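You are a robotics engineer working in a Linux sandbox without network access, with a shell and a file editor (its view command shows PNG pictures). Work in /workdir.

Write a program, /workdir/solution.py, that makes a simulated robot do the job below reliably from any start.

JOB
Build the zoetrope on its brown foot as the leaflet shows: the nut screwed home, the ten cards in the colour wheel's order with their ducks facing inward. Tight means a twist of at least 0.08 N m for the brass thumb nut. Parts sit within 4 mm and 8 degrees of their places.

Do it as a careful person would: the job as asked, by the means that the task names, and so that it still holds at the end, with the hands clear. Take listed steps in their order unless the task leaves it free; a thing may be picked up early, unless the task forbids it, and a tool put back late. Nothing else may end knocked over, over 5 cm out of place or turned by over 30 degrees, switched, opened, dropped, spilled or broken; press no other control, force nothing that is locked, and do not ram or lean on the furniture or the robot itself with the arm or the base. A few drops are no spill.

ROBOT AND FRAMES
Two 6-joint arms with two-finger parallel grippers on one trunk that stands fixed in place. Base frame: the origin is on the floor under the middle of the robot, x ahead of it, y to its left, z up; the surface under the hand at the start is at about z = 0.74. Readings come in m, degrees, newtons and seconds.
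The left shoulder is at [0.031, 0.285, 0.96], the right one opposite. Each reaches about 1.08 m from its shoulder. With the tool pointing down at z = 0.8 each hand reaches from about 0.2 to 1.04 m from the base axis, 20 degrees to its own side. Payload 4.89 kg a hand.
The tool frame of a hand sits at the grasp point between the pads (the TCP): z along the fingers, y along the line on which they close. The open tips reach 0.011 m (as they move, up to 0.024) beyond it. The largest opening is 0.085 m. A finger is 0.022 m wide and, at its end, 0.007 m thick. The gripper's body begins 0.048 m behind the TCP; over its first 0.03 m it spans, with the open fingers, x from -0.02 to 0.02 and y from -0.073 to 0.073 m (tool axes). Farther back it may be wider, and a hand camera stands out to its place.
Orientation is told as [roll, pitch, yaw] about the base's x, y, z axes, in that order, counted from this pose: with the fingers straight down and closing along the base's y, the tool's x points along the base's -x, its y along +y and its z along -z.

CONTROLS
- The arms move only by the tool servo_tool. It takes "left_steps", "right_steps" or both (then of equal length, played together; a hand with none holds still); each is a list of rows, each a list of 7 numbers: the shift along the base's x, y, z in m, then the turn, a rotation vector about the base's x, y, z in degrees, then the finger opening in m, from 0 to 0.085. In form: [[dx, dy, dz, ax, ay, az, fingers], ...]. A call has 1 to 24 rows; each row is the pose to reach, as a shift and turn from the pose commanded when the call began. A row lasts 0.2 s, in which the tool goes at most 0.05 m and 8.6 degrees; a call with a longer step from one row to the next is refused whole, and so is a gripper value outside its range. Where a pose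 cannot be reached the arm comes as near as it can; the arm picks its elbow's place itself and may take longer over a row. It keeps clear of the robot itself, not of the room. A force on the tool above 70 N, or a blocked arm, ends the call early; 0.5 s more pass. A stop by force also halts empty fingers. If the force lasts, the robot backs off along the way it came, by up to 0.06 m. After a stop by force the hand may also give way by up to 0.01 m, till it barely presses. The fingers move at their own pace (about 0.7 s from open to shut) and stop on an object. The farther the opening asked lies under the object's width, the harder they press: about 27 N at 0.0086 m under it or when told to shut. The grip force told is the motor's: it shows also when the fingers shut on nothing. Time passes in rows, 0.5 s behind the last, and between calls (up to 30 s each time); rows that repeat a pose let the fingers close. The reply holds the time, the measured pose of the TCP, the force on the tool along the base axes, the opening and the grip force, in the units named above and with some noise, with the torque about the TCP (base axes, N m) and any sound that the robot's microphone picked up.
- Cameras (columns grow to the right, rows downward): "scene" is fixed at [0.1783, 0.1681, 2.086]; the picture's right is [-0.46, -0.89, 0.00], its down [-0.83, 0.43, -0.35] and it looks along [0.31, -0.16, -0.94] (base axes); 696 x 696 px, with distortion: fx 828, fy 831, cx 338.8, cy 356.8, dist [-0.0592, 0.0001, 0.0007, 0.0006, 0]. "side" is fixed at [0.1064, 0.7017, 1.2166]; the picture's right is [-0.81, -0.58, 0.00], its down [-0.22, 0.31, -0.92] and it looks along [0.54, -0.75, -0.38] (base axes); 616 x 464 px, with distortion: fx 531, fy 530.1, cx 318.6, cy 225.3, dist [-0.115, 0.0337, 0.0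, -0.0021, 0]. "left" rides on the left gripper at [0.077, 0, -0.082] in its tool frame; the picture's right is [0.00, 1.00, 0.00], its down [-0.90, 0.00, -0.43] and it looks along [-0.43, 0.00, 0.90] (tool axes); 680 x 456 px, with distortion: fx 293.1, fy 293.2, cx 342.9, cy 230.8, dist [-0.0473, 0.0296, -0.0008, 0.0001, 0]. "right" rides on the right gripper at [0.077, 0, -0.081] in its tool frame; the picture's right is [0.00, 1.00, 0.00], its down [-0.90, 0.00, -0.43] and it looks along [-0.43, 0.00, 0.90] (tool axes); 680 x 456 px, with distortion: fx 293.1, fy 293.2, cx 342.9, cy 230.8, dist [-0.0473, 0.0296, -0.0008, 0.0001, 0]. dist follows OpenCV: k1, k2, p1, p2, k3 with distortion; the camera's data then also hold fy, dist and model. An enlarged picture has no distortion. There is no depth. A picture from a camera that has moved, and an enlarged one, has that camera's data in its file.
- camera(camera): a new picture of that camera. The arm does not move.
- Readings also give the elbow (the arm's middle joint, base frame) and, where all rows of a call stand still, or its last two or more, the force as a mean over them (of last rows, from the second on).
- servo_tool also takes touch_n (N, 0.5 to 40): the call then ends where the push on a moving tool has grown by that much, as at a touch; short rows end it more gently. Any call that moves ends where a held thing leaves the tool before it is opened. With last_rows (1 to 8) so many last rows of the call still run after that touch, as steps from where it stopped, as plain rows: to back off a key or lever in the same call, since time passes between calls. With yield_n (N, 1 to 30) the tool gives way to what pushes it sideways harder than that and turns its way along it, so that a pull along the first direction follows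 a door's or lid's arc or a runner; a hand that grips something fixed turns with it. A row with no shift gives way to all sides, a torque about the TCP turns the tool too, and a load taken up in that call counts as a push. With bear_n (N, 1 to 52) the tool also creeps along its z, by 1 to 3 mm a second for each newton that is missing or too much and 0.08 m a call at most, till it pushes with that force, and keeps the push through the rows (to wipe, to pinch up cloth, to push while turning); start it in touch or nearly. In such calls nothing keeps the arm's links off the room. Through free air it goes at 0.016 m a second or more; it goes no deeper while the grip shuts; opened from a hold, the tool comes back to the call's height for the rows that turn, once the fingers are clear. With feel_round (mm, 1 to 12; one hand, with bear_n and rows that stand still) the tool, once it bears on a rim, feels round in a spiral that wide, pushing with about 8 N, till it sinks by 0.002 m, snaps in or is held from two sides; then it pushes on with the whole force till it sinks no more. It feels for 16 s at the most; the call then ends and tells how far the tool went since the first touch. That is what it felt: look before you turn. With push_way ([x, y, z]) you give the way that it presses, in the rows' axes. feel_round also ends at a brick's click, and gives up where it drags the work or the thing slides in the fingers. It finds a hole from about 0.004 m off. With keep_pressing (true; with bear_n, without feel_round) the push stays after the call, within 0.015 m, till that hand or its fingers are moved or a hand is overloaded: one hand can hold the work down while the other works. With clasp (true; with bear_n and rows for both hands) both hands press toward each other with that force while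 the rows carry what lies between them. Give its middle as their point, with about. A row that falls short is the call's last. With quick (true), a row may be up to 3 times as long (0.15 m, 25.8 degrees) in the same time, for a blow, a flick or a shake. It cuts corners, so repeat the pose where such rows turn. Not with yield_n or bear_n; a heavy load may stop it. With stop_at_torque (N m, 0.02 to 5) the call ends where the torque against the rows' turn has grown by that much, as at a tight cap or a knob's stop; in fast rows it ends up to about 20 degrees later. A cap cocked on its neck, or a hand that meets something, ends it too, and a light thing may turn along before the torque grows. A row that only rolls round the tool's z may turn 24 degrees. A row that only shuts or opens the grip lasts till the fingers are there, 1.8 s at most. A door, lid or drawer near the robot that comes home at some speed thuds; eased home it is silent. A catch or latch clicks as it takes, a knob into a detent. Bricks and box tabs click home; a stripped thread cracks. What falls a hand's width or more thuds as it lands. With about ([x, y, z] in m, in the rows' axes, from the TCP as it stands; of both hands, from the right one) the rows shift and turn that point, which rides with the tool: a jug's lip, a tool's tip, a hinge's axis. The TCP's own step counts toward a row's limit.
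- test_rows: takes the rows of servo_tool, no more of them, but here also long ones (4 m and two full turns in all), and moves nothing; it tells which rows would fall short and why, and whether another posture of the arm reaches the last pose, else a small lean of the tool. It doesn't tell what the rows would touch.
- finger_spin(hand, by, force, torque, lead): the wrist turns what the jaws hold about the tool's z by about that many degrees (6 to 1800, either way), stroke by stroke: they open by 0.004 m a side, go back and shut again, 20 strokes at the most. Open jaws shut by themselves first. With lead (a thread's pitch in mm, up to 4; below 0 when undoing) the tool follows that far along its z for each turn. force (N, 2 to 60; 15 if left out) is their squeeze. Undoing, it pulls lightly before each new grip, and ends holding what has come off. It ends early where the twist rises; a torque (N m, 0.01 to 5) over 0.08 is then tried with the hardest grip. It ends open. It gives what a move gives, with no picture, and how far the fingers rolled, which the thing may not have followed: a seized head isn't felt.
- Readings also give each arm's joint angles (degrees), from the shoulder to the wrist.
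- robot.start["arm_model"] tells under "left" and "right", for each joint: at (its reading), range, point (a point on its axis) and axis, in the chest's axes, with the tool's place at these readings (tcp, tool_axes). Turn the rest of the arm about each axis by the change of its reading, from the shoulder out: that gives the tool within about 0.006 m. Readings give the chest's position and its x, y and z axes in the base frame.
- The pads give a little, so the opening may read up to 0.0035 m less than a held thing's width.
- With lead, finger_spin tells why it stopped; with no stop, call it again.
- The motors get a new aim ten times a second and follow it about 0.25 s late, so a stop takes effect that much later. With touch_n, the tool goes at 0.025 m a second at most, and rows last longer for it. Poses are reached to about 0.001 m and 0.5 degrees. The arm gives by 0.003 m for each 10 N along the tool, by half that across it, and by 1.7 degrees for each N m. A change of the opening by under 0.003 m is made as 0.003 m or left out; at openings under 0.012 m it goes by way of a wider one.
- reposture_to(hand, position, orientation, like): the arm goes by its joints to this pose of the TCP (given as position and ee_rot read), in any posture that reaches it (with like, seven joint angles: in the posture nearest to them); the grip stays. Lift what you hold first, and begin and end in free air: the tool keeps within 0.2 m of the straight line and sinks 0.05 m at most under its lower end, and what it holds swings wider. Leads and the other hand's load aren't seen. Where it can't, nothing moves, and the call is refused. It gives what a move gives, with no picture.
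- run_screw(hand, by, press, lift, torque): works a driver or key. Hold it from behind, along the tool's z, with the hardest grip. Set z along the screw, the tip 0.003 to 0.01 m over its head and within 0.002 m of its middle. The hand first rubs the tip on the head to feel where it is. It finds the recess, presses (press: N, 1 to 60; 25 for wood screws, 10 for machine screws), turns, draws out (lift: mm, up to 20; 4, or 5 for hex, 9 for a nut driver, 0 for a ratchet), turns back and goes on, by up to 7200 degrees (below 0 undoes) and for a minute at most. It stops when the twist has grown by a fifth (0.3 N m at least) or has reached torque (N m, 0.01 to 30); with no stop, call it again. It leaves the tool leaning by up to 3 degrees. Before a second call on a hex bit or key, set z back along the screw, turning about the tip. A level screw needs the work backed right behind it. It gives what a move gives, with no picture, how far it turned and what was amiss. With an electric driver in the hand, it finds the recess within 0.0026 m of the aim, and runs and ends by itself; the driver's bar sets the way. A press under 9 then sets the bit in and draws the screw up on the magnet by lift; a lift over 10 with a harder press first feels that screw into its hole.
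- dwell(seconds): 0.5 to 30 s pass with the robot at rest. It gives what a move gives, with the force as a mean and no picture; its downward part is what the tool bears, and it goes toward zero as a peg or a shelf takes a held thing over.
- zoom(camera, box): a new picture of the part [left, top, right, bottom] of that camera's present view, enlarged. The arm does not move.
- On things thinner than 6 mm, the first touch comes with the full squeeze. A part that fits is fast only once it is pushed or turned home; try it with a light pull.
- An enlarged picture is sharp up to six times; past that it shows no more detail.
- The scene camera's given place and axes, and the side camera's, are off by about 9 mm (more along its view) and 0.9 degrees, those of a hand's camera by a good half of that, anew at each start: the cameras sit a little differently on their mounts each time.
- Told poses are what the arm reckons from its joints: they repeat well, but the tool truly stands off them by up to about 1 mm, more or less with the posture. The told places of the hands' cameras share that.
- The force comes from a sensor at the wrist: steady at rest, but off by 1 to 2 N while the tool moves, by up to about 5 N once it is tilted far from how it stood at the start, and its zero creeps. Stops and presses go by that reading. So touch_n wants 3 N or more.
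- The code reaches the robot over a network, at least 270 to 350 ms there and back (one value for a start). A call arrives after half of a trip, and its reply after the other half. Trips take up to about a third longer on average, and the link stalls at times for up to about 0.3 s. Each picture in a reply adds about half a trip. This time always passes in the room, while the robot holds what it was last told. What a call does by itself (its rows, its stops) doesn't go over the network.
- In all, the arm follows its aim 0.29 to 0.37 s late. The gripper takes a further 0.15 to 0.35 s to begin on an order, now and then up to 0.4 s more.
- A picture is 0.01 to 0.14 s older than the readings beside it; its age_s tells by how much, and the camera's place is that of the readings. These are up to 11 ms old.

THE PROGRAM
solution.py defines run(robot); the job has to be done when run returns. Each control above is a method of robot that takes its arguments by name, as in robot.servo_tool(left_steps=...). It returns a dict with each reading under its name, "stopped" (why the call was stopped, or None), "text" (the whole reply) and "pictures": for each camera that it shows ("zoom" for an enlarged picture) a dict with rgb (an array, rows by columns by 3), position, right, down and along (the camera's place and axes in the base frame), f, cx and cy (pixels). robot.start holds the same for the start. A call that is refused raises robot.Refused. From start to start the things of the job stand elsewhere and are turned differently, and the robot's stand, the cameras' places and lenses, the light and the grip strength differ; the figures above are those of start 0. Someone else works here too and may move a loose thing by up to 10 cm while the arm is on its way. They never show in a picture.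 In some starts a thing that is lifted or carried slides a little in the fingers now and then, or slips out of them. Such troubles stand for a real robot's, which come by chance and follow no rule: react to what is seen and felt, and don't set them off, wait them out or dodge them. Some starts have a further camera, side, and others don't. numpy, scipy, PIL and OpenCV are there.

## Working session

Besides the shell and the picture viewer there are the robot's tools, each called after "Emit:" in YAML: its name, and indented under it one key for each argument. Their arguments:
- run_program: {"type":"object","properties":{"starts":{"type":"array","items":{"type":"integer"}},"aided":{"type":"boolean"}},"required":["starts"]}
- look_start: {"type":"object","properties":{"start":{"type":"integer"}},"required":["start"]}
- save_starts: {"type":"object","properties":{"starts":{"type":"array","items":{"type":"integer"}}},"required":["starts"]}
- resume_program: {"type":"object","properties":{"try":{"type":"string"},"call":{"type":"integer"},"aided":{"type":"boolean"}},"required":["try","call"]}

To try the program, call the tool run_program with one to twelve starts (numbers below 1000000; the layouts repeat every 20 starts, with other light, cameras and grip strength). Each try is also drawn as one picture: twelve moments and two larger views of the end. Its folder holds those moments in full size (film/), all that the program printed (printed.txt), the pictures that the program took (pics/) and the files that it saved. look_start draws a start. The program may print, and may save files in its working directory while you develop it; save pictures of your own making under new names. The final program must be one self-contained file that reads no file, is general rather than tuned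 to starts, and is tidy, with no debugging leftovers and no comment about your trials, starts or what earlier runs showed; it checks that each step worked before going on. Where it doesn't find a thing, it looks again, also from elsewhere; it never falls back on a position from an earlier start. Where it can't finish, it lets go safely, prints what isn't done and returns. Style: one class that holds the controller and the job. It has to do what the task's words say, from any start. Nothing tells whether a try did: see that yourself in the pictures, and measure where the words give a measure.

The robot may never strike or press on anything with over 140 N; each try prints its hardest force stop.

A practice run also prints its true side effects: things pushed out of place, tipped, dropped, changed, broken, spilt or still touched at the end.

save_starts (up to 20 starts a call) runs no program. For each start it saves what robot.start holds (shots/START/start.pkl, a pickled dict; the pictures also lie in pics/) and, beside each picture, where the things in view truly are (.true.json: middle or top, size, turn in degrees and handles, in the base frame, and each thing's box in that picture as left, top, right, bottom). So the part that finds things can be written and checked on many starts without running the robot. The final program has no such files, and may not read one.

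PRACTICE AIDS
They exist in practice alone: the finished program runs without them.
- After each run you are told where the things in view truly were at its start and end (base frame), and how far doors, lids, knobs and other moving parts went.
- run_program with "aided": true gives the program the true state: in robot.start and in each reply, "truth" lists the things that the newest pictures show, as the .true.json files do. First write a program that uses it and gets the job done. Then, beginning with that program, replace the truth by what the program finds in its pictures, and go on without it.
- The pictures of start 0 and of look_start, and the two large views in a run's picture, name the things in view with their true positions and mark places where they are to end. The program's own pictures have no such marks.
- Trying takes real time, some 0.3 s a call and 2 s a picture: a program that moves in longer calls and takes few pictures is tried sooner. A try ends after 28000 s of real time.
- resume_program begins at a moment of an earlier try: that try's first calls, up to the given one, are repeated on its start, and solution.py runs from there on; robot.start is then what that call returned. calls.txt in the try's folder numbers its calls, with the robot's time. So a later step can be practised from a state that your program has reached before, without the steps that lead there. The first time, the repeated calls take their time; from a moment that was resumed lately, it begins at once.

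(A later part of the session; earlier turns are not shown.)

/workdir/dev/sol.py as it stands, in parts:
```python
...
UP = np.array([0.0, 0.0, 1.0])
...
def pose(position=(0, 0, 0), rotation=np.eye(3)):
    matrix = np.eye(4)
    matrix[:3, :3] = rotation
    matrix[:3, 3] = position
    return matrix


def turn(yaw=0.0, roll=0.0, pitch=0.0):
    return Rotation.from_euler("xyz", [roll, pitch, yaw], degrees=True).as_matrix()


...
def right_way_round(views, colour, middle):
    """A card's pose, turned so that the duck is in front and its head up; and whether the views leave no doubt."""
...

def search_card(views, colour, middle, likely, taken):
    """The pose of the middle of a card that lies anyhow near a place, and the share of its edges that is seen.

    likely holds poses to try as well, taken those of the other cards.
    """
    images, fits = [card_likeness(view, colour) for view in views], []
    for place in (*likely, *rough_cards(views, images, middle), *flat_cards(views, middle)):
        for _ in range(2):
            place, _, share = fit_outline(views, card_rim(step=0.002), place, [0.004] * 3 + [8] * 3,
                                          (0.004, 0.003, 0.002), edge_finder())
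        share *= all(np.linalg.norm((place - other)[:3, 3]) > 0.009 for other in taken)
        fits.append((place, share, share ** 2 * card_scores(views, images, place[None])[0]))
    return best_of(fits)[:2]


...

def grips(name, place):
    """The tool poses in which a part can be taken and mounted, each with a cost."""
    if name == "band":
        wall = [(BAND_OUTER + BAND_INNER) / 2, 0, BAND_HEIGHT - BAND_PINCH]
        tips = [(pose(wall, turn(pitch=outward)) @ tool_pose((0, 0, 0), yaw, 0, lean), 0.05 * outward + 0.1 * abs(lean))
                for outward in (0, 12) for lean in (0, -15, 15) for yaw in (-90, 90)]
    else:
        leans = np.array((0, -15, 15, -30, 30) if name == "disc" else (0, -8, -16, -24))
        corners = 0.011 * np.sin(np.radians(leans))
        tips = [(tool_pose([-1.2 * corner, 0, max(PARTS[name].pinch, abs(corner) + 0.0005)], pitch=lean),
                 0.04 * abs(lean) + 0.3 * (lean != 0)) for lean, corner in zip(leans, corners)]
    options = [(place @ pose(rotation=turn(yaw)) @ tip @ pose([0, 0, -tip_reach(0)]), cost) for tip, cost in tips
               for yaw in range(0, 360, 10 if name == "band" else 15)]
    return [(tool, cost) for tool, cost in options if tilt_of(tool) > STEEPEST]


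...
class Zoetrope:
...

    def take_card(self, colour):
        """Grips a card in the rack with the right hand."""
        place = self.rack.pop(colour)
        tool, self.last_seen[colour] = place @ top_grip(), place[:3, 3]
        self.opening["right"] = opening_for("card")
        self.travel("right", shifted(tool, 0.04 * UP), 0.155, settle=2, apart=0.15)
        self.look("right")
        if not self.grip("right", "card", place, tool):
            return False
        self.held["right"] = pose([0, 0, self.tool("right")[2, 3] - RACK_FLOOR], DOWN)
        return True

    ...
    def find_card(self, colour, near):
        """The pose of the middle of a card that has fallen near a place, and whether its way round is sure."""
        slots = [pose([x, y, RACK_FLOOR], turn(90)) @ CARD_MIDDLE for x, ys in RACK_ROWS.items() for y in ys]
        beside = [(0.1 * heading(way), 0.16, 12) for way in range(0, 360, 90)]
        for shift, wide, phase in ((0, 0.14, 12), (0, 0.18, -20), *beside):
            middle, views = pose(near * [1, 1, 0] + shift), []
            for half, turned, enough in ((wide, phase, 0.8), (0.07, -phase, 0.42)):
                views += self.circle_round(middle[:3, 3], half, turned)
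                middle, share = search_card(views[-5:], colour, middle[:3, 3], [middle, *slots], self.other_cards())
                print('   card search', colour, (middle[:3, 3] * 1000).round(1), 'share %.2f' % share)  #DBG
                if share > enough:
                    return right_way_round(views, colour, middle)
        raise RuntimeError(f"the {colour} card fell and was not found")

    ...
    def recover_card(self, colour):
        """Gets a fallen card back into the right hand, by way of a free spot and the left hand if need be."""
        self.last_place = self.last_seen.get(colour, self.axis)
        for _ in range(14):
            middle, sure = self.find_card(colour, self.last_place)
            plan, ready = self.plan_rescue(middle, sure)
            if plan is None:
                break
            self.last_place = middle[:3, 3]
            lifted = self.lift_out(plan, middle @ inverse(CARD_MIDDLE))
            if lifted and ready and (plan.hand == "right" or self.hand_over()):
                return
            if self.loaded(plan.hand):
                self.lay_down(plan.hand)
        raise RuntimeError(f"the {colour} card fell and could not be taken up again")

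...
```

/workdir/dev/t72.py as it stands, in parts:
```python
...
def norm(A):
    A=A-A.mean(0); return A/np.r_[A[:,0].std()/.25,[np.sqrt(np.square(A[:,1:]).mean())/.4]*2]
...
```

```bash
cd /workdir/dev; python3 - <<'E'
p='src/a_search.py'; s=open(p).read()
s=s.replace('''def search_card(views, colour, middle, likely, taken):''','''def levelled(middle):
    """A card's pose, made level if it is nearly so: the thickness of its edges can feign a slight tilt."""
    lean = np.cross(middle[:3, 1], UP) * np.sign(middle[2, 1])
    slight = np.linalg.norm(lean) < np.radians(4.5)
    return pose(middle[:3, 3], Rotation.from_rotvec(lean * slight).as_matrix() @ middle[:3, :3])


def search_card(views, colour, middle, likely, taken):''')
open(p,'w').write(s)
p='src/c_job.py'; s=open(p).read()
s=s.replace('''                    return right_way_round(views, colour, middle)
''','''                    middle, sure = right_way_round(views, colour, middle)
                    return levelled(middle), sure
''')
s=s.replace('''        for _ in range(14):
            middle, sure = self.find_card''','''        for _ in range(20):
            middle, sure = self.find_card''')
open(p,'w').write(s)
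E
./build.sh; python3 - <<'E'
import sys; sys.path.insert(0,'/workdir/dev')
from sol import *
for r in (87,93,-87,-93.5,80,0):
    m=pose([.1,0,.02],turn(30,r,1)); print(r, levelled(m)[:3,1].round(4), m[:3,1].round(3))
E
cp sol.py sol041.py; sed 's/sol035/sol041/; s/int(self.rng.integers(8,26)); print(.ARM.,colour/int(self.rng.integers(6,12)); print("ARM",colour/' wrap035.py > wrap041.py; python3 - <<'E'
p='/workdir/dev/wrap041.py'; s=open(p).read()
s=s.replace("[:4]]","[:4]]*(abs(r.start['left_position'][0]-X0)>1e-6)")
import json,glob
print(s[s.index('    def take_card'):s.index('    def grip')])
E
grep -n "ARM" /workdir/runs/035_*/dbg.txt | head -30; grep -n "card search" /workdir/runs/035_*/dbg.txt | cut -c1-140 | head -60
```

```text
87 [-0.  0.  1.] [-0.011  0.054  0.998]
93 [ 0. -0.  1.] [ 0.041 -0.037  0.998]
-87 [-0.  0. -1.] [-0.041  0.037 -0.998]
-93.5 [ 0. -0. -1.] [ 0.015 -0.062 -0.998]
80 [-0.0719  0.159   0.9847] [-0.072  0.159  0.985]
0 [-0.5    0.866  0.   ] [-0.5    0.866  0.   ]
    def take_card(self,colour):
        ok=super().take_card(colour)
        if ok and colour in self.cards: self.cards.remove(colour); self.dropper.hand='right'; self.dropper.left=int(self.rng.integers(6,12)); print("ARM",colour,self.dropper.left)
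        return ok

/workdir/runs/035_start4126/dbg.txt:98:ARM yellow 17
/workdir/runs/035_start4126/dbg.txt:164:ARM teal 25
/workdir/runs/035_start4126/dbg.txt:175:ARM blue 17
/workdir/runs/035_start4126/dbg.txt:213:ARM pink 14
/workdir/runs/035_start4155/dbg.txt:105:ARM red 9
/workdir/runs/035_start4155/dbg.txt:154:ARM yellow 25
/workdir/runs/035_start4155/dbg.txt:165:ARM green 25
/workdir/runs/035_start4155/dbg.txt:176:ARM teal 22
/workdir/runs/035_start4162/dbg.txt:76:ARM red 8
/workdir/runs/035_start4162/dbg.txt:132:ARM orange 12
/workdir/runs/035_start4162/dbg.txt:185:ARM pink 12
/workdir/runs/035_start4162/dbg.txt:208:ARM brown 25
/workdir/runs/035_start4177/dbg.txt:101:ARM teal 9
/workdir/runs/035_start4177/dbg.txt:133:ARM blue 21
/workdir/runs/035_start4177/dbg.txt:166:ARM purple 25
/workdir/runs/035_start4177/dbg.txt:177:ARM pink 9
/workdir/runs/035_start4188/dbg.txt:100:ARM green 16
/workdir/runs/035_start4188/dbg.txt:133:ARM teal 12
/workdir/runs/035_start4188/dbg.txt:170:ARM purple 13
/workdir/runs/035_start4188/dbg.txt:209:ARM brown 21
/workdir/runs/035_start4190/dbg.txt:73:ARM red 21
/workdir/runs/035_start4190/dbg.txt:118:ARM yellow 18
/workdir/runs/035_start4190/dbg.txt:175:ARM pink 17
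/workdir/runs/035_start4190/dbg.txt:219:ARM brown 20
/workdir/runs/035_start4126/dbg.txt:104:   card search yellow [ -5.2 -74.8   2.6] share 0.65
/workdir/runs/035_start4126/dbg.txt:105:   card search yellow [ -5.1 -74.8   2.7] share 0.69
/workdir/runs/035_start4126/dbg.txt:110:   card search yellow [ -4.9 -74.7   2.8] share 0.65
/workdir/runs/035_start4126/dbg.txt:111:   card search yellow [ -5.1 -74.8   2.6] share 0.69
/workdir/runs/035_start4126/dbg.txt:116:   card search yellow [ -5.  -74.7   2.8] share 0.66
/workdir/runs/035_start4126/dbg.txt:117:   card search yellow [ -5.1 -74.8   2.6] share 0.69
/workdir/runs/035_start4126/dbg.txt:123:   card search yellow [ -5.  -74.7   2.8] share 0.66
/workdir/runs/035_start4126/dbg.txt:124:   card search yellow [ -5.2 -74.8   2.6] share 0.69
/workdir/runs/035_start4126/dbg.txt:130:   card search yellow [ -5.2 -74.9   2.8] share 0.66
/workdir/runs/035_start4126/dbg.txt:131:   card search yellow [ -5.3 -74.8   2.6] share 0.69
/workdir/runs/035_start4126/dbg.txt:141:   card search yellow [-119.6  179.4    2.7] share 0.97
/workdir/runs/035_start4126/dbg.txt:181:   card search blue [-106.  -104.6   26.6] share 0.36
/workdir/runs/035_start4126/dbg.txt:182:   card search blue [-104.7 -110.2   15.8] share 0.59
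/workdir/runs/035_start4126/dbg.txt:190:   card search blue [-125.8  172.6    2.6] share 0.88
/workdir/runs/035_start4126/dbg.txt:219:   card search pink [-48.3 -89.6  10.6] share 0.59
/workdir/runs/035_start4126/dbg.txt:220:   card search pink [-48.1 -88.7  10.9] share 0.68
/workdir/runs/035_start4126/dbg.txt:231:   card search pink [-121.7  175.9    2.7] share 0.96
/workdir/runs/035_start4155/dbg.txt:110:   card search red [  71.2 -165.8   15.7] share 0.73
/workdir/runs/035_start4155/dbg.txt:111:   card search red [  71.  -165.8   15.8] share 0.72
/workdir/runs/035_start4155/dbg.txt:121:   card search red [-120.5  180.1    2.3] share 0.80
/workdir/runs/035_start4155/dbg.txt:131:   card search red [-119.5  180.5    1.3] share 0.74
/workdir/runs/035_start4155/dbg.txt:132:   card search red [-119.9  180.8    2.6] share 0.86
/workdir/runs/035_start4155/dbg.txt:182:   card search teal [ -60.7 -115.2   16.9] share 0.72
/workdir/runs/035_start4155/dbg.txt:183:   card search teal [ -60.9 -115.2   17.1] share 0.71
/workdir/runs/035_start4155/dbg.txt:192:   card search teal [-120.4  180.5    2.5] share 0.89
/workdir/runs/035_start4162/dbg.txt:81:   card search red [  12.9 -163.8   18.1] share 0.68
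/workdir/runs/035_start4162/dbg.txt:82:   card search red [  13.2 -163.9   18.4] share 0.71
/workdir/runs/035_start4162/dbg.txt:86:   card search red [  13.  -165.6   18.1] share 0.63
/workdir/runs/035_start4162/dbg.txt:87:   card search red [  13.2 -165.7   18.3] share 0.70
/workdir/runs/035_start4162/dbg.txt:91:   card search red [  13.  -166.6   18.2] share 0.63
/workdir/runs/035_start4162/dbg.txt:92:   card search red [  13.1 -166.6   18.4] share 0.71
/workdir/runs/035_start4162/dbg.txt:97:   card search red [  13.1 -168.5   18.3] share 0.62
/workdir/runs/035_start4162/dbg.txt:98:   card search red [  13.2 -168.6   18.4] share 0.70
/workdir/runs/035_start4162/dbg.txt:102:   card search red [  12.9 -169.5   18.3] share 0.66
/workdir/runs/035_start4162/dbg.txt:103:   card search red [  12.8 -169.6   18.4] share 0.68
/workdir/runs/035_start4162/dbg.txt:107:   card search red [  13.  -169.1   18.3] share 0.64
/workdir/runs/035_start4162/dbg.txt:108:   card search red [  13.2 -169.1   18.4] share 0.70
/workdir/runs/035_start4162/dbg.txt:116:   card search red [-120.8  179.2    1.9] share 0.80
/workdir/runs/035_start4162/dbg.txt:138:   card search orange [ -80.8 -201.    49.7] share 0.57
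/workdir/runs/035_start4162/dbg.txt:139:   card search orange [ -79.3 -201.6   49.1] share 0.67
/workdir/runs/035_start4162/dbg.txt:191:   card search pink [-110.3 -141.8   18.5] share 0.85
/workdir/runs/035_start4177/dbg.txt:107:   card search teal [ -66.4 -261.    17.3] share 0.89
/workdir/runs/035_start4177/dbg.txt:116:   card search teal [-118.5  180.     2.5] share 0.95
/workdir/runs/035_start4177/dbg.txt:139:   card search blue [ -59.5 -115.2   16.9] share 0.61
/workdir/runs/035_start4177/dbg.txt:140:   card search blue [ -59.5 -115.2   17. ] share 0.74
/workdir/runs/035_start4177/dbg.txt:149:   card search blue [-120.3  180.2    2.6] share 0.87
/workdir/runs/035_start4177/dbg.txt:183:   card search pink [ -68.  -211.8   18.5] share 0.83
/workdir/runs/035_start4177/dbg.txt:193:   card search pink [-120.4  181.     2.6] share 0.98
/workdir/runs/035_start4188/dbg.txt:106:   card search green [ -67.1 -131.4   18.1] share 0.66
/workdir/runs/035_start4188/dbg.txt:107:   card search green [ -66.8 -131.6   18.4] share 0.79
/workdir/runs/035_start4188/dbg.txt:116:   card search green [-119.4  180.3    2.4] share 0.90
/workdir/runs/035_start4188/dbg.txt:139:   card search teal [ -69.1 -165.    17.9] share 0.81
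/workdir/runs/035_start4188/dbg.txt:147:   card search teal [-120.2  181.5    2.6] share 0.96
/workdir/runs/035_start4188/dbg.txt:176:   card search purple [ -37.8 -116.6   17.6] share 0.70
/workdir/runs/035_start4188/dbg.txt:177:   card search purple [ -37.8 -116.5   17.7] share 0.79
/workdir/runs/035_start4188/dbg.txt:186:   card search purple [-122.2  180.4    2.7] share 0.95
/workdir/runs/035_start4188/dbg.txt:215:   card search brown [-59.7 -80.9  34.1] share 0.56
/workdir/runs/035_start4188/dbg.txt:216:   card search brown [-59.6 -81.   34.6] share 0.51
/workdir/runs/035_start4190/dbg.txt:78:   card search red [ -41.1 -108.5   26.6] share 0.58
/workdir/runs/035_start4190/dbg.txt:79:   card search red [ -41.4 -107.7   27.6] share 0.59
```

```bash
cd /workdir/dev; tail -5 wrap041.py; cp wrap041.py /workdir/solution.py
```

```text
    d=Dropper(robot); r=Rec(d); z=Z(r); z.dropper=d; z.rng=np.random.default_rng(int(abs(r.start['left_position'][0])*1e6+abs(r.start['right_position'][1])*1e4))
    z.cards=[str(c) for c in z.rng.permutation(list(COLOURS))[:4]]
    try: z.run()
    except Exception as e: traceback.print_exc(file=sys.stdout); msg=repr(e)
    r.save(); sys.stdout=keep; print(msg, z.done[-1:])
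```

Emit:
run_program:
  starts: [4162,5231,5315,4225,4256]
  aided: true

```text
start 4162: the program ran to its end; ended at 1761 s after 823 calls; force stops 0; side effects: none; picture: runs/041_start4162/film.png
truly, at the start (base frame, m): bearing bead middle [0.659, 0.122, 0.763], turned 154.0 degrees; drum disc middle [0.61, 0.23, 0.776], turned -90.0 degrees; picture card middle [0.73, -0.14, 0.796], turned -90.0 degrees; picture card middle [0.58, -0.26, 0.796], turned -90.0 degrees; picture card middle [0.73, -0.26, 0.796], turned -90.0 degrees; picture card middle [0.58, -0.14, 0.796], turned -90.0 degrees; picture card middle [0.655, -0.23, 0.796], turned -90.0 degrees; picture card middle [0.655, -0.11, 0.796], turned -90.0 degrees; picture card middle [0.73, -0.2, 0.796], turned -90.0 degrees; picture card middle [0.58, -0.2, 0.796], turned -90.0 degrees; picture card middle [0.655, -0.17, 0.796], turned -90.0 degrees; picture card middle [0.655, -0.29, 0.796], turned -90.0 degrees; drum band middle [0.83, 0.372, 0.766], turned -90.0 degrees; thick washer middle [0.821, 0.045, 0.76], turned -31.0 degrees; brass thumb nut middle [0.824, -0.095, 0.763], turned 81.0 degrees; zoetrope foot middle [0.62, 0.035, 0.807], turned -90.0 degrees
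truly, at the end (base frame, m): bearing bead middle [0.621, 0.035, 0.789], turned -21.0 degrees; drum disc middle [0.62, 0.035, 0.816], turned -144.0 degrees; picture card middle [0.583, -0.017, 0.836], turned 144.0 degrees; picture card middle [0.557, 0.015, 0.836], turned 109.0 degrees; picture card middle [0.557, 0.055, 0.836], turned 72.0 degrees; picture card middle [0.581, 0.088, 0.836], turned 36.0 degrees; picture card middle [0.62, 0.101, 0.836], turned 0.0 degrees; picture card middle [0.659, 0.089, 0.836], turned -36.0 degrees; picture card middle [0.683, 0.056, 0.836], turned -72.0 degrees; picture card middle [0.683, 0.015, 0.836], turned -108.0 degrees; picture card middle [0.659, -0.018, 0.836], turned -144.0 degrees; picture card middle [0.621, -0.029, 0.836], turned -180.0 degrees; drum band middle [0.62, 0.035, 0.823], turned -167.0 degrees; thick washer middle [0.62, 0.035, 0.84], turned -76.0 degrees; brass thumb nut middle [0.62, 0.035, 0.852], turned 101.0 degrees; orange t-shirt middle [0.694, 0.607, 0.778], its own corners (two of the hem, then the upper outer ends) [[0.65, 0.622, 0.745], [0.705, 0.625, 0.745], [0.793, 0.626, 0.745], [0.649, 0.555, 0.745]], the middle of its top edge [0.724, 0.605, 0.801], 19% lying open
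ok ['white']

start 5231: the program ran to its end; ended at 4479 s after 2116 calls; force stops 0; side effects: none; picture: runs/041_start5231/film.png
truly, at the start (base frame, m): bearing bead middle [0.86, -0.144, 0.763], turned 127.0 degrees; drum disc middle [0.664, 0.172, 0.776], turned -175.0 degrees; picture card middle [0.83, -0.19, 0.796], turned -90.0 degrees; picture card middle [0.68, -0.31, 0.796], turned -90.0 degrees; picture card middle [0.83, -0.31, 0.796], turned -90.0 degrees; picture card middle [0.68, -0.19, 0.796], turned -90.0 degrees; picture card middle [0.755, -0.28, 0.796], turned -90.0 degrees; picture card middle [0.755, -0.16, 0.796], turned -90.0 degrees; picture card middle [0.83, -0.25, 0.796], turned -90.0 degrees; picture card middle [0.68, -0.25, 0.796], turned -90.0 degrees; picture card middle [0.755, -0.22, 0.796], turned -90.0 degrees; picture card middle [0.755, -0.34, 0.796], turned -90.0 degrees; drum band middle [0.928, 0.309, 0.768], turned 169.0 degrees; thick washer middle [0.836, 0.002, 0.76], turned -112.0 degrees; brass thumb nut middle [0.907, -0.224, 0.763], turned -112.0 degrees; zoetrope foot middle [0.72, -0.015, 0.807], turned -90.0 degrees
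truly, at the end (base frame, m): bearing bead middle [0.72, -0.014, 0.789], turned -150.0 degrees; drum disc middle [0.721, -0.014, 0.816], turned 98.0 degrees; picture card middle [0.657, -0.023, 0.836], turned 98.0 degrees; picture card middle [0.664, 0.016, 0.836], turned 62.0 degrees; picture card middle [0.691, 0.047, 0.836], turned 26.0 degrees; picture card middle [0.732, 0.051, 0.836], turned -10.0 degrees; picture card middle [0.768, 0.032, 0.836], turned -46.0 degrees; picture card middle [0.788, -0.005, 0.836], turned -82.0 degrees; picture card middle [0.779, -0.045, 0.836], turned -118.0 degrees; picture card middle [0.749, -0.073, 0.836], turned -154.0 degrees; picture card middle [0.693, -0.027, 0.807], turned 31.0 degrees; picture card middle [0.755, -0.34, 0.796], turned -90.0 degrees; drum band middle [0.928, 0.309, 0.768], turned 169.0 degrees; thick washer middle [0.721, -0.014, 0.84], turned -48.0 degrees; brass thumb nut middle [0.721, -0.014, 0.852], turned -158.0 degrees; orange t-shirt middle [0.794, 0.557, 0.778], its own corners (two of the hem, then the upper outer ends) [[0.75, 0.572, 0.745], [0.805, 0.575, 0.745], [0.893, 0.576, 0.745], [0.749, 0.505, 0.745]], the middle of its top edge [0.824, 0.555, 0.801], 19% lying open
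ok ['pink']

start 5315: the program ran to its end; ended at 2687 s after 1202 calls; force stops 0; side effects: none; picture: runs/041_start5315/film.png
truly, at the start (base frame, m): bearing bead middle [0.815, -0.215, 0.763], turned -109.0 degrees; drum disc middle [0.61, 0.18, 0.776], turned -90.0 degrees; picture card middle [0.73, -0.19, 0.796], turned -90.0 degrees; picture card middle [0.58, -0.31, 0.796], turned -90.0 degrees; picture card middle [0.73, -0.31, 0.796], turned -90.0 degrees; picture card middle [0.58, -0.19, 0.796], turned -90.0 degrees; picture card middle [0.655, -0.28, 0.796], turned -90.0 degrees; picture card middle [0.655, -0.16, 0.796], turned -90.0 degrees; picture card middle [0.73, -0.25, 0.796], turned -90.0 degrees; picture card middle [0.58, -0.25, 0.796], turned -90.0 degrees; picture card middle [0.655, -0.22, 0.796], turned -90.0 degrees; picture card middle [0.655, -0.34, 0.796], turned -90.0 degrees; drum band middle [0.853, 0.311, 0.767], turned 107.0 degrees; thick washer middle [0.665, -0.099, 0.76], turned 5.0 degrees; brass thumb nut middle [0.8, 0.173, 0.763], turned 49.0 degrees; zoetrope foot middle [0.62, -0.015, 0.807], turned -90.0 degrees
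truly, at the end (base frame, m): bearing bead middle [0.62, -0.016, 0.789], turned 33.0 degrees; drum disc middle [0.62, -0.016, 0.816], turned -143.0 degrees; picture card middle [0.582, -0.07, 0.836], turned 145.0 degrees; picture card middle [0.557, -0.037, 0.836], turned 109.0 degrees; picture card middle [0.557, 0.004, 0.836], turned 73.0 degrees; picture card middle [0.58, 0.037, 0.836], turned 37.0 degrees; picture card middle [0.619, 0.05, 0.836], turned 1.0 degrees; picture card middle [0.658, 0.038, 0.836], turned -35.0 degrees; picture card middle [0.682, 0.006, 0.836], turned -71.0 degrees; picture card middle [0.683, -0.035, 0.836], turned -107.0 degrees; picture card middle [0.66, -0.069, 0.836], turned -143.0 degrees; picture card middle [0.621, -0.079, 0.836], turned -179.0 degrees; drum band middle [0.619, -0.016, 0.823], turned 37.0 degrees; thick washer middle [0.62, -0.016, 0.84], turned -139.0 degrees; brass thumb nut middle [0.62, -0.016, 0.852], turned 53.0 degrees; orange t-shirt middle [0.694, 0.557, 0.778], its own corners (two of the hem, then the upper outer ends) [[0.65, 0.572, 0.745], [0.705, 0.575, 0.745], [0.793, 0.576, 0.745], [0.649, 0.506, 0.745]], the middle of its top edge [0.723, 0.555, 0.801], 19% lying open
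ok ['white']

start 4225: the program ran to its end; ended at 1835 s after 824 calls; force stops 0; side effects: none; picture: runs/041_start4225/film.png
truly, at the start (base frame, m): bearing bead middle [0.838, -0.018, 0.763], turned -64.0 degrees; drum disc middle [0.677, 0.066, 0.776], turned 99.0 degrees; picture card middle [0.83, -0.29, 0.796], turned -90.0 degrees; picture card middle [0.68, -0.41, 0.796], turned -90.0 degrees; picture card middle [0.83, -0.41, 0.796], turned -90.0 degrees; picture card middle [0.68, -0.29, 0.796], turned -90.0 degrees; picture card middle [0.755, -0.38, 0.796], turned -90.0 degrees; picture card middle [0.755, -0.26, 0.796], turned -90.0 degrees; picture card middle [0.83, -0.35, 0.796], turned -90.0 degrees; picture card middle [0.68, -0.35, 0.796], turned -90.0 degrees; picture card middle [0.755, -0.32, 0.796], turned -90.0 degrees; picture card middle [0.755, -0.44, 0.796], turned -90.0 degrees; drum band middle [0.928, 0.227, 0.765], turned 142.0 degrees; thick washer middle [0.923, 0.0, 0.76], turned -156.0 degrees; brass thumb nut middle [0.931, -0.084, 0.763], turned -41.0 degrees; zoetrope foot middle [0.72, -0.115, 0.807], turned -90.0 degrees
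truly, at the end (base frame, m): bearing bead middle [0.721, -0.114, 0.789], turned -49.0 degrees; drum disc middle [0.72, -0.114, 0.816], turned 37.0 degrees; picture card middle [0.682, -0.168, 0.836], turned 145.0 degrees; picture card middle [0.658, -0.136, 0.836], turned 109.0 degrees; picture card middle [0.657, -0.095, 0.836], turned 73.0 degrees; picture card middle [0.68, -0.061, 0.836], turned 37.0 degrees; picture card middle [0.719, -0.048, 0.836], turned 1.0 degrees; picture card middle [0.758, -0.06, 0.836], turned -35.0 degrees; picture card middle [0.783, -0.092, 0.836], turned -71.0 degrees; picture card middle [0.783, -0.133, 0.836], turned -107.0 degrees; picture card middle [0.76, -0.166, 0.836], turned -143.0 degrees; picture card middle [0.722, -0.178, 0.836], turned -179.0 degrees; drum band middle [0.72, -0.114, 0.823], turned 57.0 degrees; thick washer middle [0.72, -0.114, 0.84], turned 140.0 degrees; brass thumb nut middle [0.72, -0.114, 0.852], turned -40.0 degrees; orange t-shirt middle [0.794, 0.457, 0.778], its own corners (two of the hem, then the upper outer ends) [[0.75, 0.472, 0.745], [0.805, 0.475, 0.745], [0.893, 0.476, 0.745], [0.749, 0.405, 0.745]], the middle of its top edge [0.824, 0.455, 0.801], 19% lying open
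ok ['white']

start 4256: the program ran to its end; ended at 1802 s after 850 calls; force stops 0; side effects: none; picture: runs/041_start4256/film.png
truly, at the start (base frame, m): bearing bead middle [0.837, -0.064, 0.763], turned 9.0 degrees; drum disc middle [0.51, 0.131, 0.775], turned -62.0 degrees; picture card middle [0.73, -0.24, 0.796], turned -90.0 degrees; picture card middle [0.58, -0.36, 0.796], turned -90.0 degrees; picture card middle [0.73, -0.36, 0.796], turned -90.0 degrees; picture card middle [0.58, -0.24, 0.796], turned -90.0 degrees; picture card middle [0.655, -0.33, 0.796], turned -90.0 degrees; picture card middle [0.655, -0.21, 0.796], turned -90.0 degrees; picture card middle [0.73, -0.3, 0.796], turned -90.0 degrees; picture card middle [0.58, -0.3, 0.796], turned -90.0 degrees; picture card middle [0.655, -0.27, 0.796], turned -90.0 degrees; picture card middle [0.655, -0.39, 0.796], turned -90.0 degrees; drum band middle [0.787, 0.268, 0.768], turned 51.0 degrees; thick washer middle [0.744, -0.141, 0.76], turned 110.0 degrees; brass thumb nut middle [0.822, 0.058, 0.763], turned 46.0 degrees; zoetrope foot middle [0.62, -0.065, 0.807], turned -90.0 degrees
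truly, at the end (base frame, m): bearing bead middle [0.62, -0.066, 0.789], turned -146.0 degrees; drum disc middle [0.619, -0.065, 0.816], turned -108.0 degrees; picture card middle [0.581, -0.119, 0.836], turned 144.0 degrees; picture card middle [0.557, -0.086, 0.836], turned 108.0 degrees; picture card middle [0.556, -0.045, 0.836], turned 72.0 degrees; picture card middle [0.58, -0.012, 0.836], turned 36.0 degrees; picture card middle [0.619, 0.001, 0.836], turned 0.0 degrees; picture card middle [0.658, -0.012, 0.836], turned -35.0 degrees; picture card middle [0.682, -0.045, 0.836], turned -72.0 degrees; picture card middle [0.682, -0.085, 0.836], turned -107.0 degrees; picture card middle [0.657, -0.117, 0.836], turned -144.0 degrees; picture card middle [0.619, -0.129, 0.836], turned -180.0 degrees; drum band middle [0.619, -0.065, 0.823], turned -24.0 degrees; thick washer middle [0.619, -0.066, 0.84], turned 148.0 degrees; brass thumb nut middle [0.619, -0.066, 0.852], turned 37.0 degrees; orange t-shirt middle [0.694, 0.507, 0.778], its own corners (two of the hem, then the upper outer ends) [[0.65, 0.522, 0.745], [0.705, 0.525, 0.745], [0.793, 0.526, 0.745], [0.649, 0.456, 0.745]], the middle of its top edge [0.723, 0.505, 0.801], 19% lying open
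ok ['white']
```

```bash
cd /workdir/dev; cp final_038.py /workdir/solution.py; for s in 4162 5315 4225 4256; do echo == $s; grep -E "ARM|gripped (width|length)|STOP|ANOM|laid|Stopped|built|real" /workdir/runs/041_start$s/dbg.txt | grep -v "STOP.*touch" | cut -c1-125; done
```

```text
== 4162
[133 268s] r STOP stopped in row 7 (right hand): the force on the tool changed by as much as was asked; the commanded pose no
[182 414s] r STOP stopped in row 21 (right hand): the torque grew by the amount asked; the commanded pose is now the measured
ARM red 6
[231 509s] r STOP INJECTED drop | tcp [  32.5 -161.4  171.3] [76.1 -0.2 -0.2] F [1.4, -0.8, 0.2] w 0.0
[232 511s] r ANOMALY red | tcp [  32.5 -161.4  171.3] [76.1 -0.2 -0.2] F [1.3, -0.7, 0.2] w 0.018
[271 593s] r gripped width | tcp [   4.5 -174.6   41.4] [-0.3  0.  14.9] F [1.9, 0.4, 6.4] w 0.036
[275 608s] r STOP stopped in row 9 (right hand): the force on the tool changed by as much as was asked; the commanded pose no
[275 608s] r laid down [-120.  180.    0.] | tcp [-121.   171.7   26.1] [89.8 -0.2 14.9] F [1.9, -0.1, 0.9] w 0.036
[313 692s] l gripped width | tcp [-120.4  201.8   24.9] [89.9 -0.2 14.8] F [-1.0, 0.4, 6.4] w 0.036
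[317 702s] r STOP stopped in row 1 (left hand): the held thing left the tool; the commanded pose is now the measured one | tc
[337 748s] l gripped width | tcp [-64.3 136.5  25.1] [50.6 -0.1 29.6] F [0.7, 2.0, 3.3] w 0.0325
[373 822s] l gripped width | tcp [  6.9 122.   24.6] [53.1 -0.1 15. ] F [0.0, 0.5, 3.1] w 0.036
ARM orange 7
[411 908s] r STOP INJECTED drop | tcp [ -90.4 -245.4  171.1] [69.5 -0.3  0.1] F [0.7, -0.9, -0.2] w 0.0
[412 910s] r ANOMALY orange | tcp [ -90.3 -245.4  171.1] [69.5 -0.3  0.1] F [1.0, -0.6, -0.4] w 0.018
[449 991s] r STOP stopped in row 15 (right hand): the force on the tool changed by as much as was asked; the commanded pose n
[450 992s] r gripped width | tcp [ -54.8 -279.6   41.5] [  3.9   0.1 -15. ] F [1.0, 0.7, 4.1] w 0.036
[454 1007s] r STOP stopped in row 8 (right hand): the force on the tool changed by as much as was asked; the commanded pose n
[454 1007s] r laid down [-120.  180.    0.] | tcp [-114.2  185.5   26.1] [ 44.9  -0.  -15.1] F [1.1, 0.2, 1.3] w 0.036
[476 1057s] l gripped width | tcp [-124.3  174.7   24.8] [ 44.7  -0.2 -14.8] F [-0.6, -0.1, 3.9] w 0.036
ARM pink 7
[604 1318s] r STOP INJECTED drop | tcp [ -91.  -200.7  171.1] [69.2 -0.3 -0. ] F [1.4, -0.3, -0.6] w 0.0
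[605 1319s] r ANOMALY pink | tcp [ -91.  -200.7  171.1] [69.2 -0.3 -0. ] F [1.0, -0.1, -0.5] w 0.018
[629 1374s] l gripped width | tcp [-140.9 -230.4   25.1] [ 2.1 -0.9 -2. ] F [0.4, -0.8, 0.5] w 0.036
ARM brown 11
[669 1464s] r STOP INJECTED drop | tcp [ -43.5 -139.9  171.6] [41.5 -0.9 -0. ] F [1.6, -0.7, 0.0] w 0.0
[670 1466s] r ANOMALY brown | tcp [ -43.5 -139.9  171.6] [41.5 -0.9 -0. ] F [2.0, -0.6, 0.1] w 0.018
[709 1548s] l gripped width | tcp [ -49.3 -154.7   40.6] [-31.5  -0.   15.1] F [0.0, -0.7, 2.8] w 0.036
[737 1613s] r STOP stopped in row 11 (right hand): the force on the tool changed by as much as was asked; the commanded pose 
The zoetrope is built.
real 2900 calls 819
== 5315
[58 131s] r STOP stopped in row 5 (right hand): the force on the tool changed by as much as was asked; the commanded pose now
[105 222s] r STOP stopped in row 6 (right hand): the force on the tool changed by as much as was asked; the commanded pose no
[106 230s] r STOP stopped in row 3 (right hand): it sank and bears again, or is held from two sides; the commanded pose is no
[131 273s] l STOP stopped in row 7 (left hand): the force on the tool changed by as much as was asked; the commanded pose now
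[182 423s] l STOP stopped in row 21 (left hand): the torque grew by the amount asked; the commanded pose is now the measured 
ARM orange 11
[241 536s] r STOP INJECTED drop | tcp [ -78.1 -181.4  171.5] [41.5 -1.1  0.2] F [-0.5, 0.2, 0.6] w 0.0
[242 538s] r ANOMALY orange | tcp [ -78.1 -181.4  171.5] [41.5 -1.1  0.2] F [-0.4, -0.1, 0.9] w 0.018
[310 681s] r STOP stopped in row 14 (right hand): the force on the tool changed by as much as was asked; the commanded pose n
[345 763s] r STOP stopped in row 16 (right hand): the force on the tool changed by as much as was asked; the commanded pose n
[380 842s] r STOP stopped in row 14 (right hand): the force on the tool changed by as much as was asked; the commanded pose n
[415 926s] r STOP stopped in row 14 (right hand): the force on the tool changed by as much as was asked; the commanded pose n
[450 1004s] r STOP stopped in row 15 (right hand): the force on the tool changed by as much as was asked; the commanded pose 
[484 1081s] r STOP stopped in row 16 (right hand): the force on the tool changed by as much as was asked; the commanded pose 
[519 1164s] r STOP stopped in row 16 (right hand): the force on the tool changed by as much as was asked; the commanded pose 
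[553 1237s] r STOP stopped in row 15 (right hand): the force on the tool changed by as much as was asked; the commanded pose 
[588 1313s] r STOP stopped in row 15 (right hand): the force on the tool changed by as much as was asked; the commanded pose 
[624 1392s] r gripped width | tcp [ -54.8 -229.3   41.6] [-32.7   0.  -15.3] F [-2.1, 1.7, 8.9] w 0.036
[625 1394s] r STOP stopped in row 3 (right hand): the force on the tool changed by as much as was asked; the commanded pose n
[628 1405s] r STOP stopped in row 8 (right hand): the force on the tool changed by as much as was asked; the commanded pose n
[628 1405s] r laid down [-120.  180.    0.] | tcp [-117.4  182.4   26.1] [ 45.4  -0.2 -14.9] F [0.5, 0.3, 2.0] w 0.036
[651 1458s] l gripped width | tcp [-124.   174.5   25.1] [ 46.3   0.  -15.1] F [-2.1, -1.4, 4.9] w 0.036
ARM green 8
[707 1580s] r STOP INJECTED drop | tcp [ -87.9 -146.7  171.7] [62.4 -0.5 -0. ] F [-0.2, 0.5, 1.8] w 0.0
[708 1582s] r ANOMALY green | tcp [ -87.9 -146.7  171.7] [62.4 -0.5 -0. ] F [-0.2, 0.6, 1.8] w 0.018
[745 1660s] r STOP stopped in row 16 (right hand): the force on the tool changed by as much as was asked; the commanded pose 
[746 1662s] r gripped width | tcp [ -70.  -167.    41.9] [ 0.1 -0.  14.8] F [-0.6, 2.6, 4.4] w 0.036
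[750 1676s] r STOP stopped in row 9 (right hand): the force on the tool changed by as much as was asked; the commanded pose n
[750 1676s] r laid down [-120.  180.    0.] | tcp [-124.8  176.7   26.7] [45.1 -0.1 15. ] F [-0.4, 1.9, 2.1] w 0.036
[773 1729s] l gripped width | tcp [-124.2  176.6   24.9] [ 45.2  -0.1 -14.8] F [-1.5, -2.1, 3.0] w 0.036
ARM blue 11
[829 1852s] r STOP INJECTED drop | tcp [ -43.6 -111.9  171.5] [41.5 -1.1  0. ] F [-0.7, 0.8, 1.3] w 0.0
[830 1854s] r ANOMALY blue | tcp [ -43.6 -111.9  171.5] [41.5 -1.1  0. ] F [-0.8, 0.7, 1.0] w 0.018
[870 1948s] r gripped length | tcp [ -79.9 -116.7   29. ] [-109.5   10.5   26.7] F [1.1, -2.3, 9.8] w 0.072
[875 1968s] r STOP stopped in row 7 (right hand): the force on the tool changed by as much as was asked; the commanded pose n
[875 1968s] r laid down [-120.  180.    0.] | tcp [-133.8  191.4   20.1] [135.1  -0.1  45.1] F [-0.6, 2.1, 2.5] w 0.072
[898 2023s] l gripped width | tcp [-123.1  172.8   25.1] [ 47.6   0.1 -15. ] F [-1.7, -0.1, 4.7] w 0.036
ARM white 9
[989 2221s] r STOP INJECTED drop | tcp [ -37.8 -232.4  172.2] [55.4 -0.9  0.2] F [-0.6, 0.8, 0.8] w 0.0
[990 2223s] r ANOMALY white | tcp [ -37.8 -232.4  172.2] [55.4 -0.9  0.2] F [-0.5, 1.1, 0.9] w 0.018
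[1014 2279s] l gripped width | tcp [ -16.8 -273.6   40.5] [-15.2  -0.2 -15.3] F [0.4, -0.7, 3.2] w 0.036
[1015 2283s] l STOP stopped in row 6 (left hand): the held thing left the tool; the commanded pose is now the measured one | 
[1036 2337s] l gripped width | tcp [ -24.1 -271.3   41.2] [-16.8  -0.  -29.8] F [-0.1, -1.0, 3.0] w 0.036
[1037 2340s] l STOP stopped in row 4 (left hand): the held thing left the tool; the commanded pose is now the measured one | 
[1059 2392s] r gripped width | tcp [  29.8 -287.3   41.4] [-16.1   0.   14.6] F [-0.3, 2.1, 7.9] w 0.036
[1060 2395s] r STOP stopped in row 4 (right hand): the held thing left the tool; the commanded pose is now the measured one |
[1081 2443s] r gripped width | tcp [  31.  -289.7   42. ] [-17.    0.1 -14.9] F [-2.1, 0.4, 7.1] w 0.036
[1085 2458s] r STOP stopped in row 9 (right hand): the force on the tool changed by as much as was asked; the commanded pose 
[1085 2458s] r laid down [-120.  180.    0.] | tcp [-98.5 200.5  26.4] [ 44.8  -0.3 -14.8] F [-0.5, 1.3, 1.2] w 0.036
[1108 2514s] l gripped width | tcp [-123.8  174.9   24.9] [ 44.2  -0.2 -15. ] F [-2.1, -0.2, 5.8] w 0.036
The zoetrope is built.
real 4304 calls 1198
== 4225
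[185 436s] r STOP stopped in row 21 (right hand): the torque grew by the amount asked; the commanded pose is now the measured
ARM green 11
[294 654s] r STOP INJECTED drop | tcp [ -78.1 -125.   171.2] [41.5 -1.2  0.3] F [0.1, -1.3, -0.8] w 0.0
[295 656s] r ANOMALY green | tcp [ -78.1 -125.   171.2] [41.5 -1.2  0.3] F [0.0, -1.0, -1.0] w 0.0179
[334 744s] l gripped width | tcp [-105.7 -122.8   38.1] [-35.4  -0.1  -8.3] F [-0.2, 0.6, -0.4] w 0.0359
ARM teal 10
[372 836s] r STOP INJECTED drop | tcp [ -41.3 -180.5  171.7] [48.3 -1.   0.3] F [0.3, -0.6, -1.1] w 0.0
[373 838s] r ANOMALY teal | tcp [ -41.3 -180.5  171.7] [48.3 -1.   0.3] F [0.1, -0.8, -0.9] w 0.0179
[411 925s] r gripped width | tcp [ -30.8 -207.1  101. ] [-25.8   0.    2.9] F [-0.2, -0.7, -0.5] w 0.0359
[415 939s] r STOP stopped in row 9 (right hand): the force on the tool changed by as much as was asked; the commanded pose no
[415 939s] r laid down [-120.  200.    0.] | tcp [-120.1  162.2   57.4] [-90.   0.  45.] F [-3.1, -1.3, -1.7] w 0.0359
[453 1026s] l gripped width | tcp [-121.   212.3   24.8] [-88.7   0.1 -15.2] F [-0.2, 0.2, 2.1] w 0.0359
ARM purple 10
[510 1151s] r STOP INJECTED drop | tcp [  -0.3 -164.4  172. ] [48.8 -1.  -0. ] F [-0.1, -0.6, -0.9] w 0.0
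[511 1152s] r ANOMALY purple | tcp [  -0.3 -164.4  172. ] [48.8 -1.  -0. ] F [0.0, -0.4, -0.9] w 0.0179
[550 1236s] r gripped length | tcp [ -13.8 -167.6   34.3] [65.1 -0.1 15. ] F [-1.7, 2.3, 10.4] w 0.0722
[554 1250s] r STOP stopped in row 9 (right hand): the force on the tool changed by as much as was asked; the commanded pose n
[554 1250s] r laid down [-120.  200.    0.] | tcp [-117.   202.7   19.3] [45.2  0.1 14.8] F [-0.9, -0.1, 0.6] w 0.0722
[576 1302s] l gripped width | tcp [-115.9  195.2   24.4] [-45.    0.   15.1] F [0.6, 2.6, 2.8] w 0.0359
[590 1348s] l STOP stopped in row 8 (left hand): the force on the tool changed by as much as was asked; the commanded pose no
[590 1348s] l laid down [-120.  200.    0.] | tcp [-113.9  200.6   24.9] [-0.1  0.1 14.6] F [0.6, 0.1, 0.8] w 0.0359
[611 1398s] l gripped width | tcp [-95.5 200.5  24.4] [-0.2  0.  14.9] F [-0.3, 0.2, 2.7] w 0.0359
ARM brown 11
[670 1529s] r STOP INJECTED drop | tcp [ -43.4 -138.9  171.1] [41.4 -1.   0.1] F [-0.2, -1.1, -2.1] w 0.0
[671 1531s] r ANOMALY brown | tcp [ -43.4 -138.8  171. ] [41.4 -1.   0.1] F [-0.3, -1.4, -1.8] w 0.0179
[710 1615s] l gripped width | tcp [ -13.9 -175.3   40.7] [-34.2   0.1 -29.9] F [-1.1, 1.2, 2.0] w 0.0359
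The zoetrope is built.
real 2869 calls 820
== 4256
[75 164s] r STOP stopped in row 8 (right hand): the force on the tool changed by as much as was asked; the commanded pose now
[148 293s] l STOP stopped in row 7 (left hand): the force on the tool changed by as much as was asked; the commanded pose now
[199 438s] l STOP stopped in row 20 (left hand): the torque grew by the amount asked; the commanded pose is now the measured 
ARM yellow 9
[277 583s] r STOP INJECTED drop | tcp [   7.6 -213.7  170.9] [55.6 -0.7 -0. ] F [0.7, -0.2, -0.8] w 0.0
[278 585s] r ANOMALY yellow | tcp [   7.6 -213.7  170.9] [55.6 -0.7 -0. ] F [0.7, -0.2, -0.7] w 0.018
[316 668s] r gripped width | tcp [   8.8 -237.9   41.2] [-23.3   0.1  14.7] F [1.1, -1.9, 3.4] w 0.036
[317 671s] r STOP stopped in row 3 (right hand): the force on the tool changed by as much as was asked; the commanded pose no
[320 682s] r STOP stopped in row 7 (right hand): the force on the tool changed by as much as was asked; the commanded pose no
[320 682s] r laid down [-120.  180.    0.] | tcp [-119.4  181.2   27.1] [45.1 -0.3 15.3] F [0.4, -0.9, 0.1] w 0.036
[343 736s] l gripped width | tcp [-104.5  195.7   24.7] [45.2 -0.2 14.9] F [-2.1, 0.2, 6.9] w 0.036
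ARM green 8
[383 822s] r STOP INJECTED drop | tcp [ -88.  -147.4  172.1] [62.5 -0.7 -0.3] F [0.4, -0.2, -0.5] w 0.0
[384 824s] r ANOMALY green | tcp [ -88.  -147.4  172.2] [62.5 -0.7 -0.3] F [0.0, 0.1, -0.8] w 0.018
[422 904s] r STOP stopped in row 15 (right hand): the force on the tool changed by as much as was asked; the commanded pose n
[423 905s] r gripped width | tcp [-148.9 -147.    24.9] [-14.2   4.1  -1.8] F [-0.9, -0.4, 1.5] w 0.036
[427 918s] r STOP stopped in row 6 (right hand): the force on the tool changed by as much as was asked; the commanded pose no
[427 918s] r laid down [-120.  180.    0.] | tcp [-128.3  170.8   26.1] [44.9  0.2 15.1] F [-0.8, 0.4, 0.4] w 0.036
[450 972s] l gripped width | tcp [-103.3  195.8   24.5] [45.1 -0.3 14.8] F [-1.4, 0.2, 3.5] w 0.036
[499 1073s] r STOP stopped in row 11 (right hand): the force on the tool changed by as much as was asked; the commanded pose 
ARM purple 11
[526 1129s] r STOP INJECTED drop | tcp [  -9.4 -154.3  171.1] [41.4 -1.1  0. ] F [0.4, -0.5, -1.1] w 0.0
[527 1131s] r ANOMALY purple | tcp [  -9.4 -154.3  171.2] [41.4 -1.1  0. ] F [0.5, -0.3, -0.9] w 0.018
[566 1214s] r gripped length | tcp [ -32.8 -161.2   34.6] [53.8  0.1 19.7] F [0.9, 1.8, 11.4] w 0.072
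[570 1228s] r STOP stopped in row 8 (right hand): the force on the tool changed by as much as was asked; the commanded pose n
[570 1228s] r laid down [-120.  180.    0.] | tcp [-130.1  169.6   20.3] [45.   0.  15.2] F [-0.3, 0.0, -0.1] w 0.0716
[592 1277s] l gripped width | tcp [-115.3  176.5   24.5] [-44.8   0.1  14.9] F [-0.9, 0.1, 5.6] w 0.036
ARM pink 8
[634 1368s] r STOP INJECTED drop | tcp [ -87.8 -188.7  171.9] [62.6 -0.5  0.2] F [-0.1, -0.6, -0.6] w 0.0
[635 1370s] r ANOMALY pink | tcp [ -87.8 -188.7  171.9] [62.6 -0.5  0.2] F [-0.2, -0.4, -0.6] w 0.018
[657 1419s] r STOP stopped in row 15 (right hand): the force on the tool changed by as much as was asked; the commanded pose 
[658 1421s] r gripped length | tcp [ -71.7 -271.3   34.4] [-13.3   0.1 -15.1] F [-1.3, 1.6, 7.1] w 0.072
[662 1435s] r STOP stopped in row 8 (right hand): the force on the tool changed by as much as was asked; the commanded pose n
[662 1435s] r laid down [-120.  180.    0.] | tcp [-109.   190.8   19.5] [ 44.8   0.1 -15. ] F [0.6, 0.1, -0.1] w 0.072
[684 1485s] l gripped width | tcp [-138.   195.5   24. ] [-45.5  -0.1 -15.2] F [-2.8, -2.2, 3.0] w 0.036
[695 1516s] l STOP stopped in row 3 (left hand): the held thing left the tool; the commanded pose is now the measured one | t
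[695 1516s] l laid down [-120.  180.    0.] | tcp [-136.5  196.4   33.6] [-44.9   0.  -15. ] F [-1.2, -0.2, 0.5] w 0.0312
[716 1562s] l STOP stopped in row 16 (left hand): the force on the tool changed by as much as was asked; the commanded pose n
[717 1564s] l gripped width | tcp [-135.9  198.1   24.4] [-44.2  -0.1 -14.8] F [0.1, 1.2, 4.5] w 0.036
[764 1659s] r STOP stopped in row 11 (right hand): the force on the tool changed by as much as was asked; the commanded pose 
The zoetrope is built.
real 2929 calls 846
```

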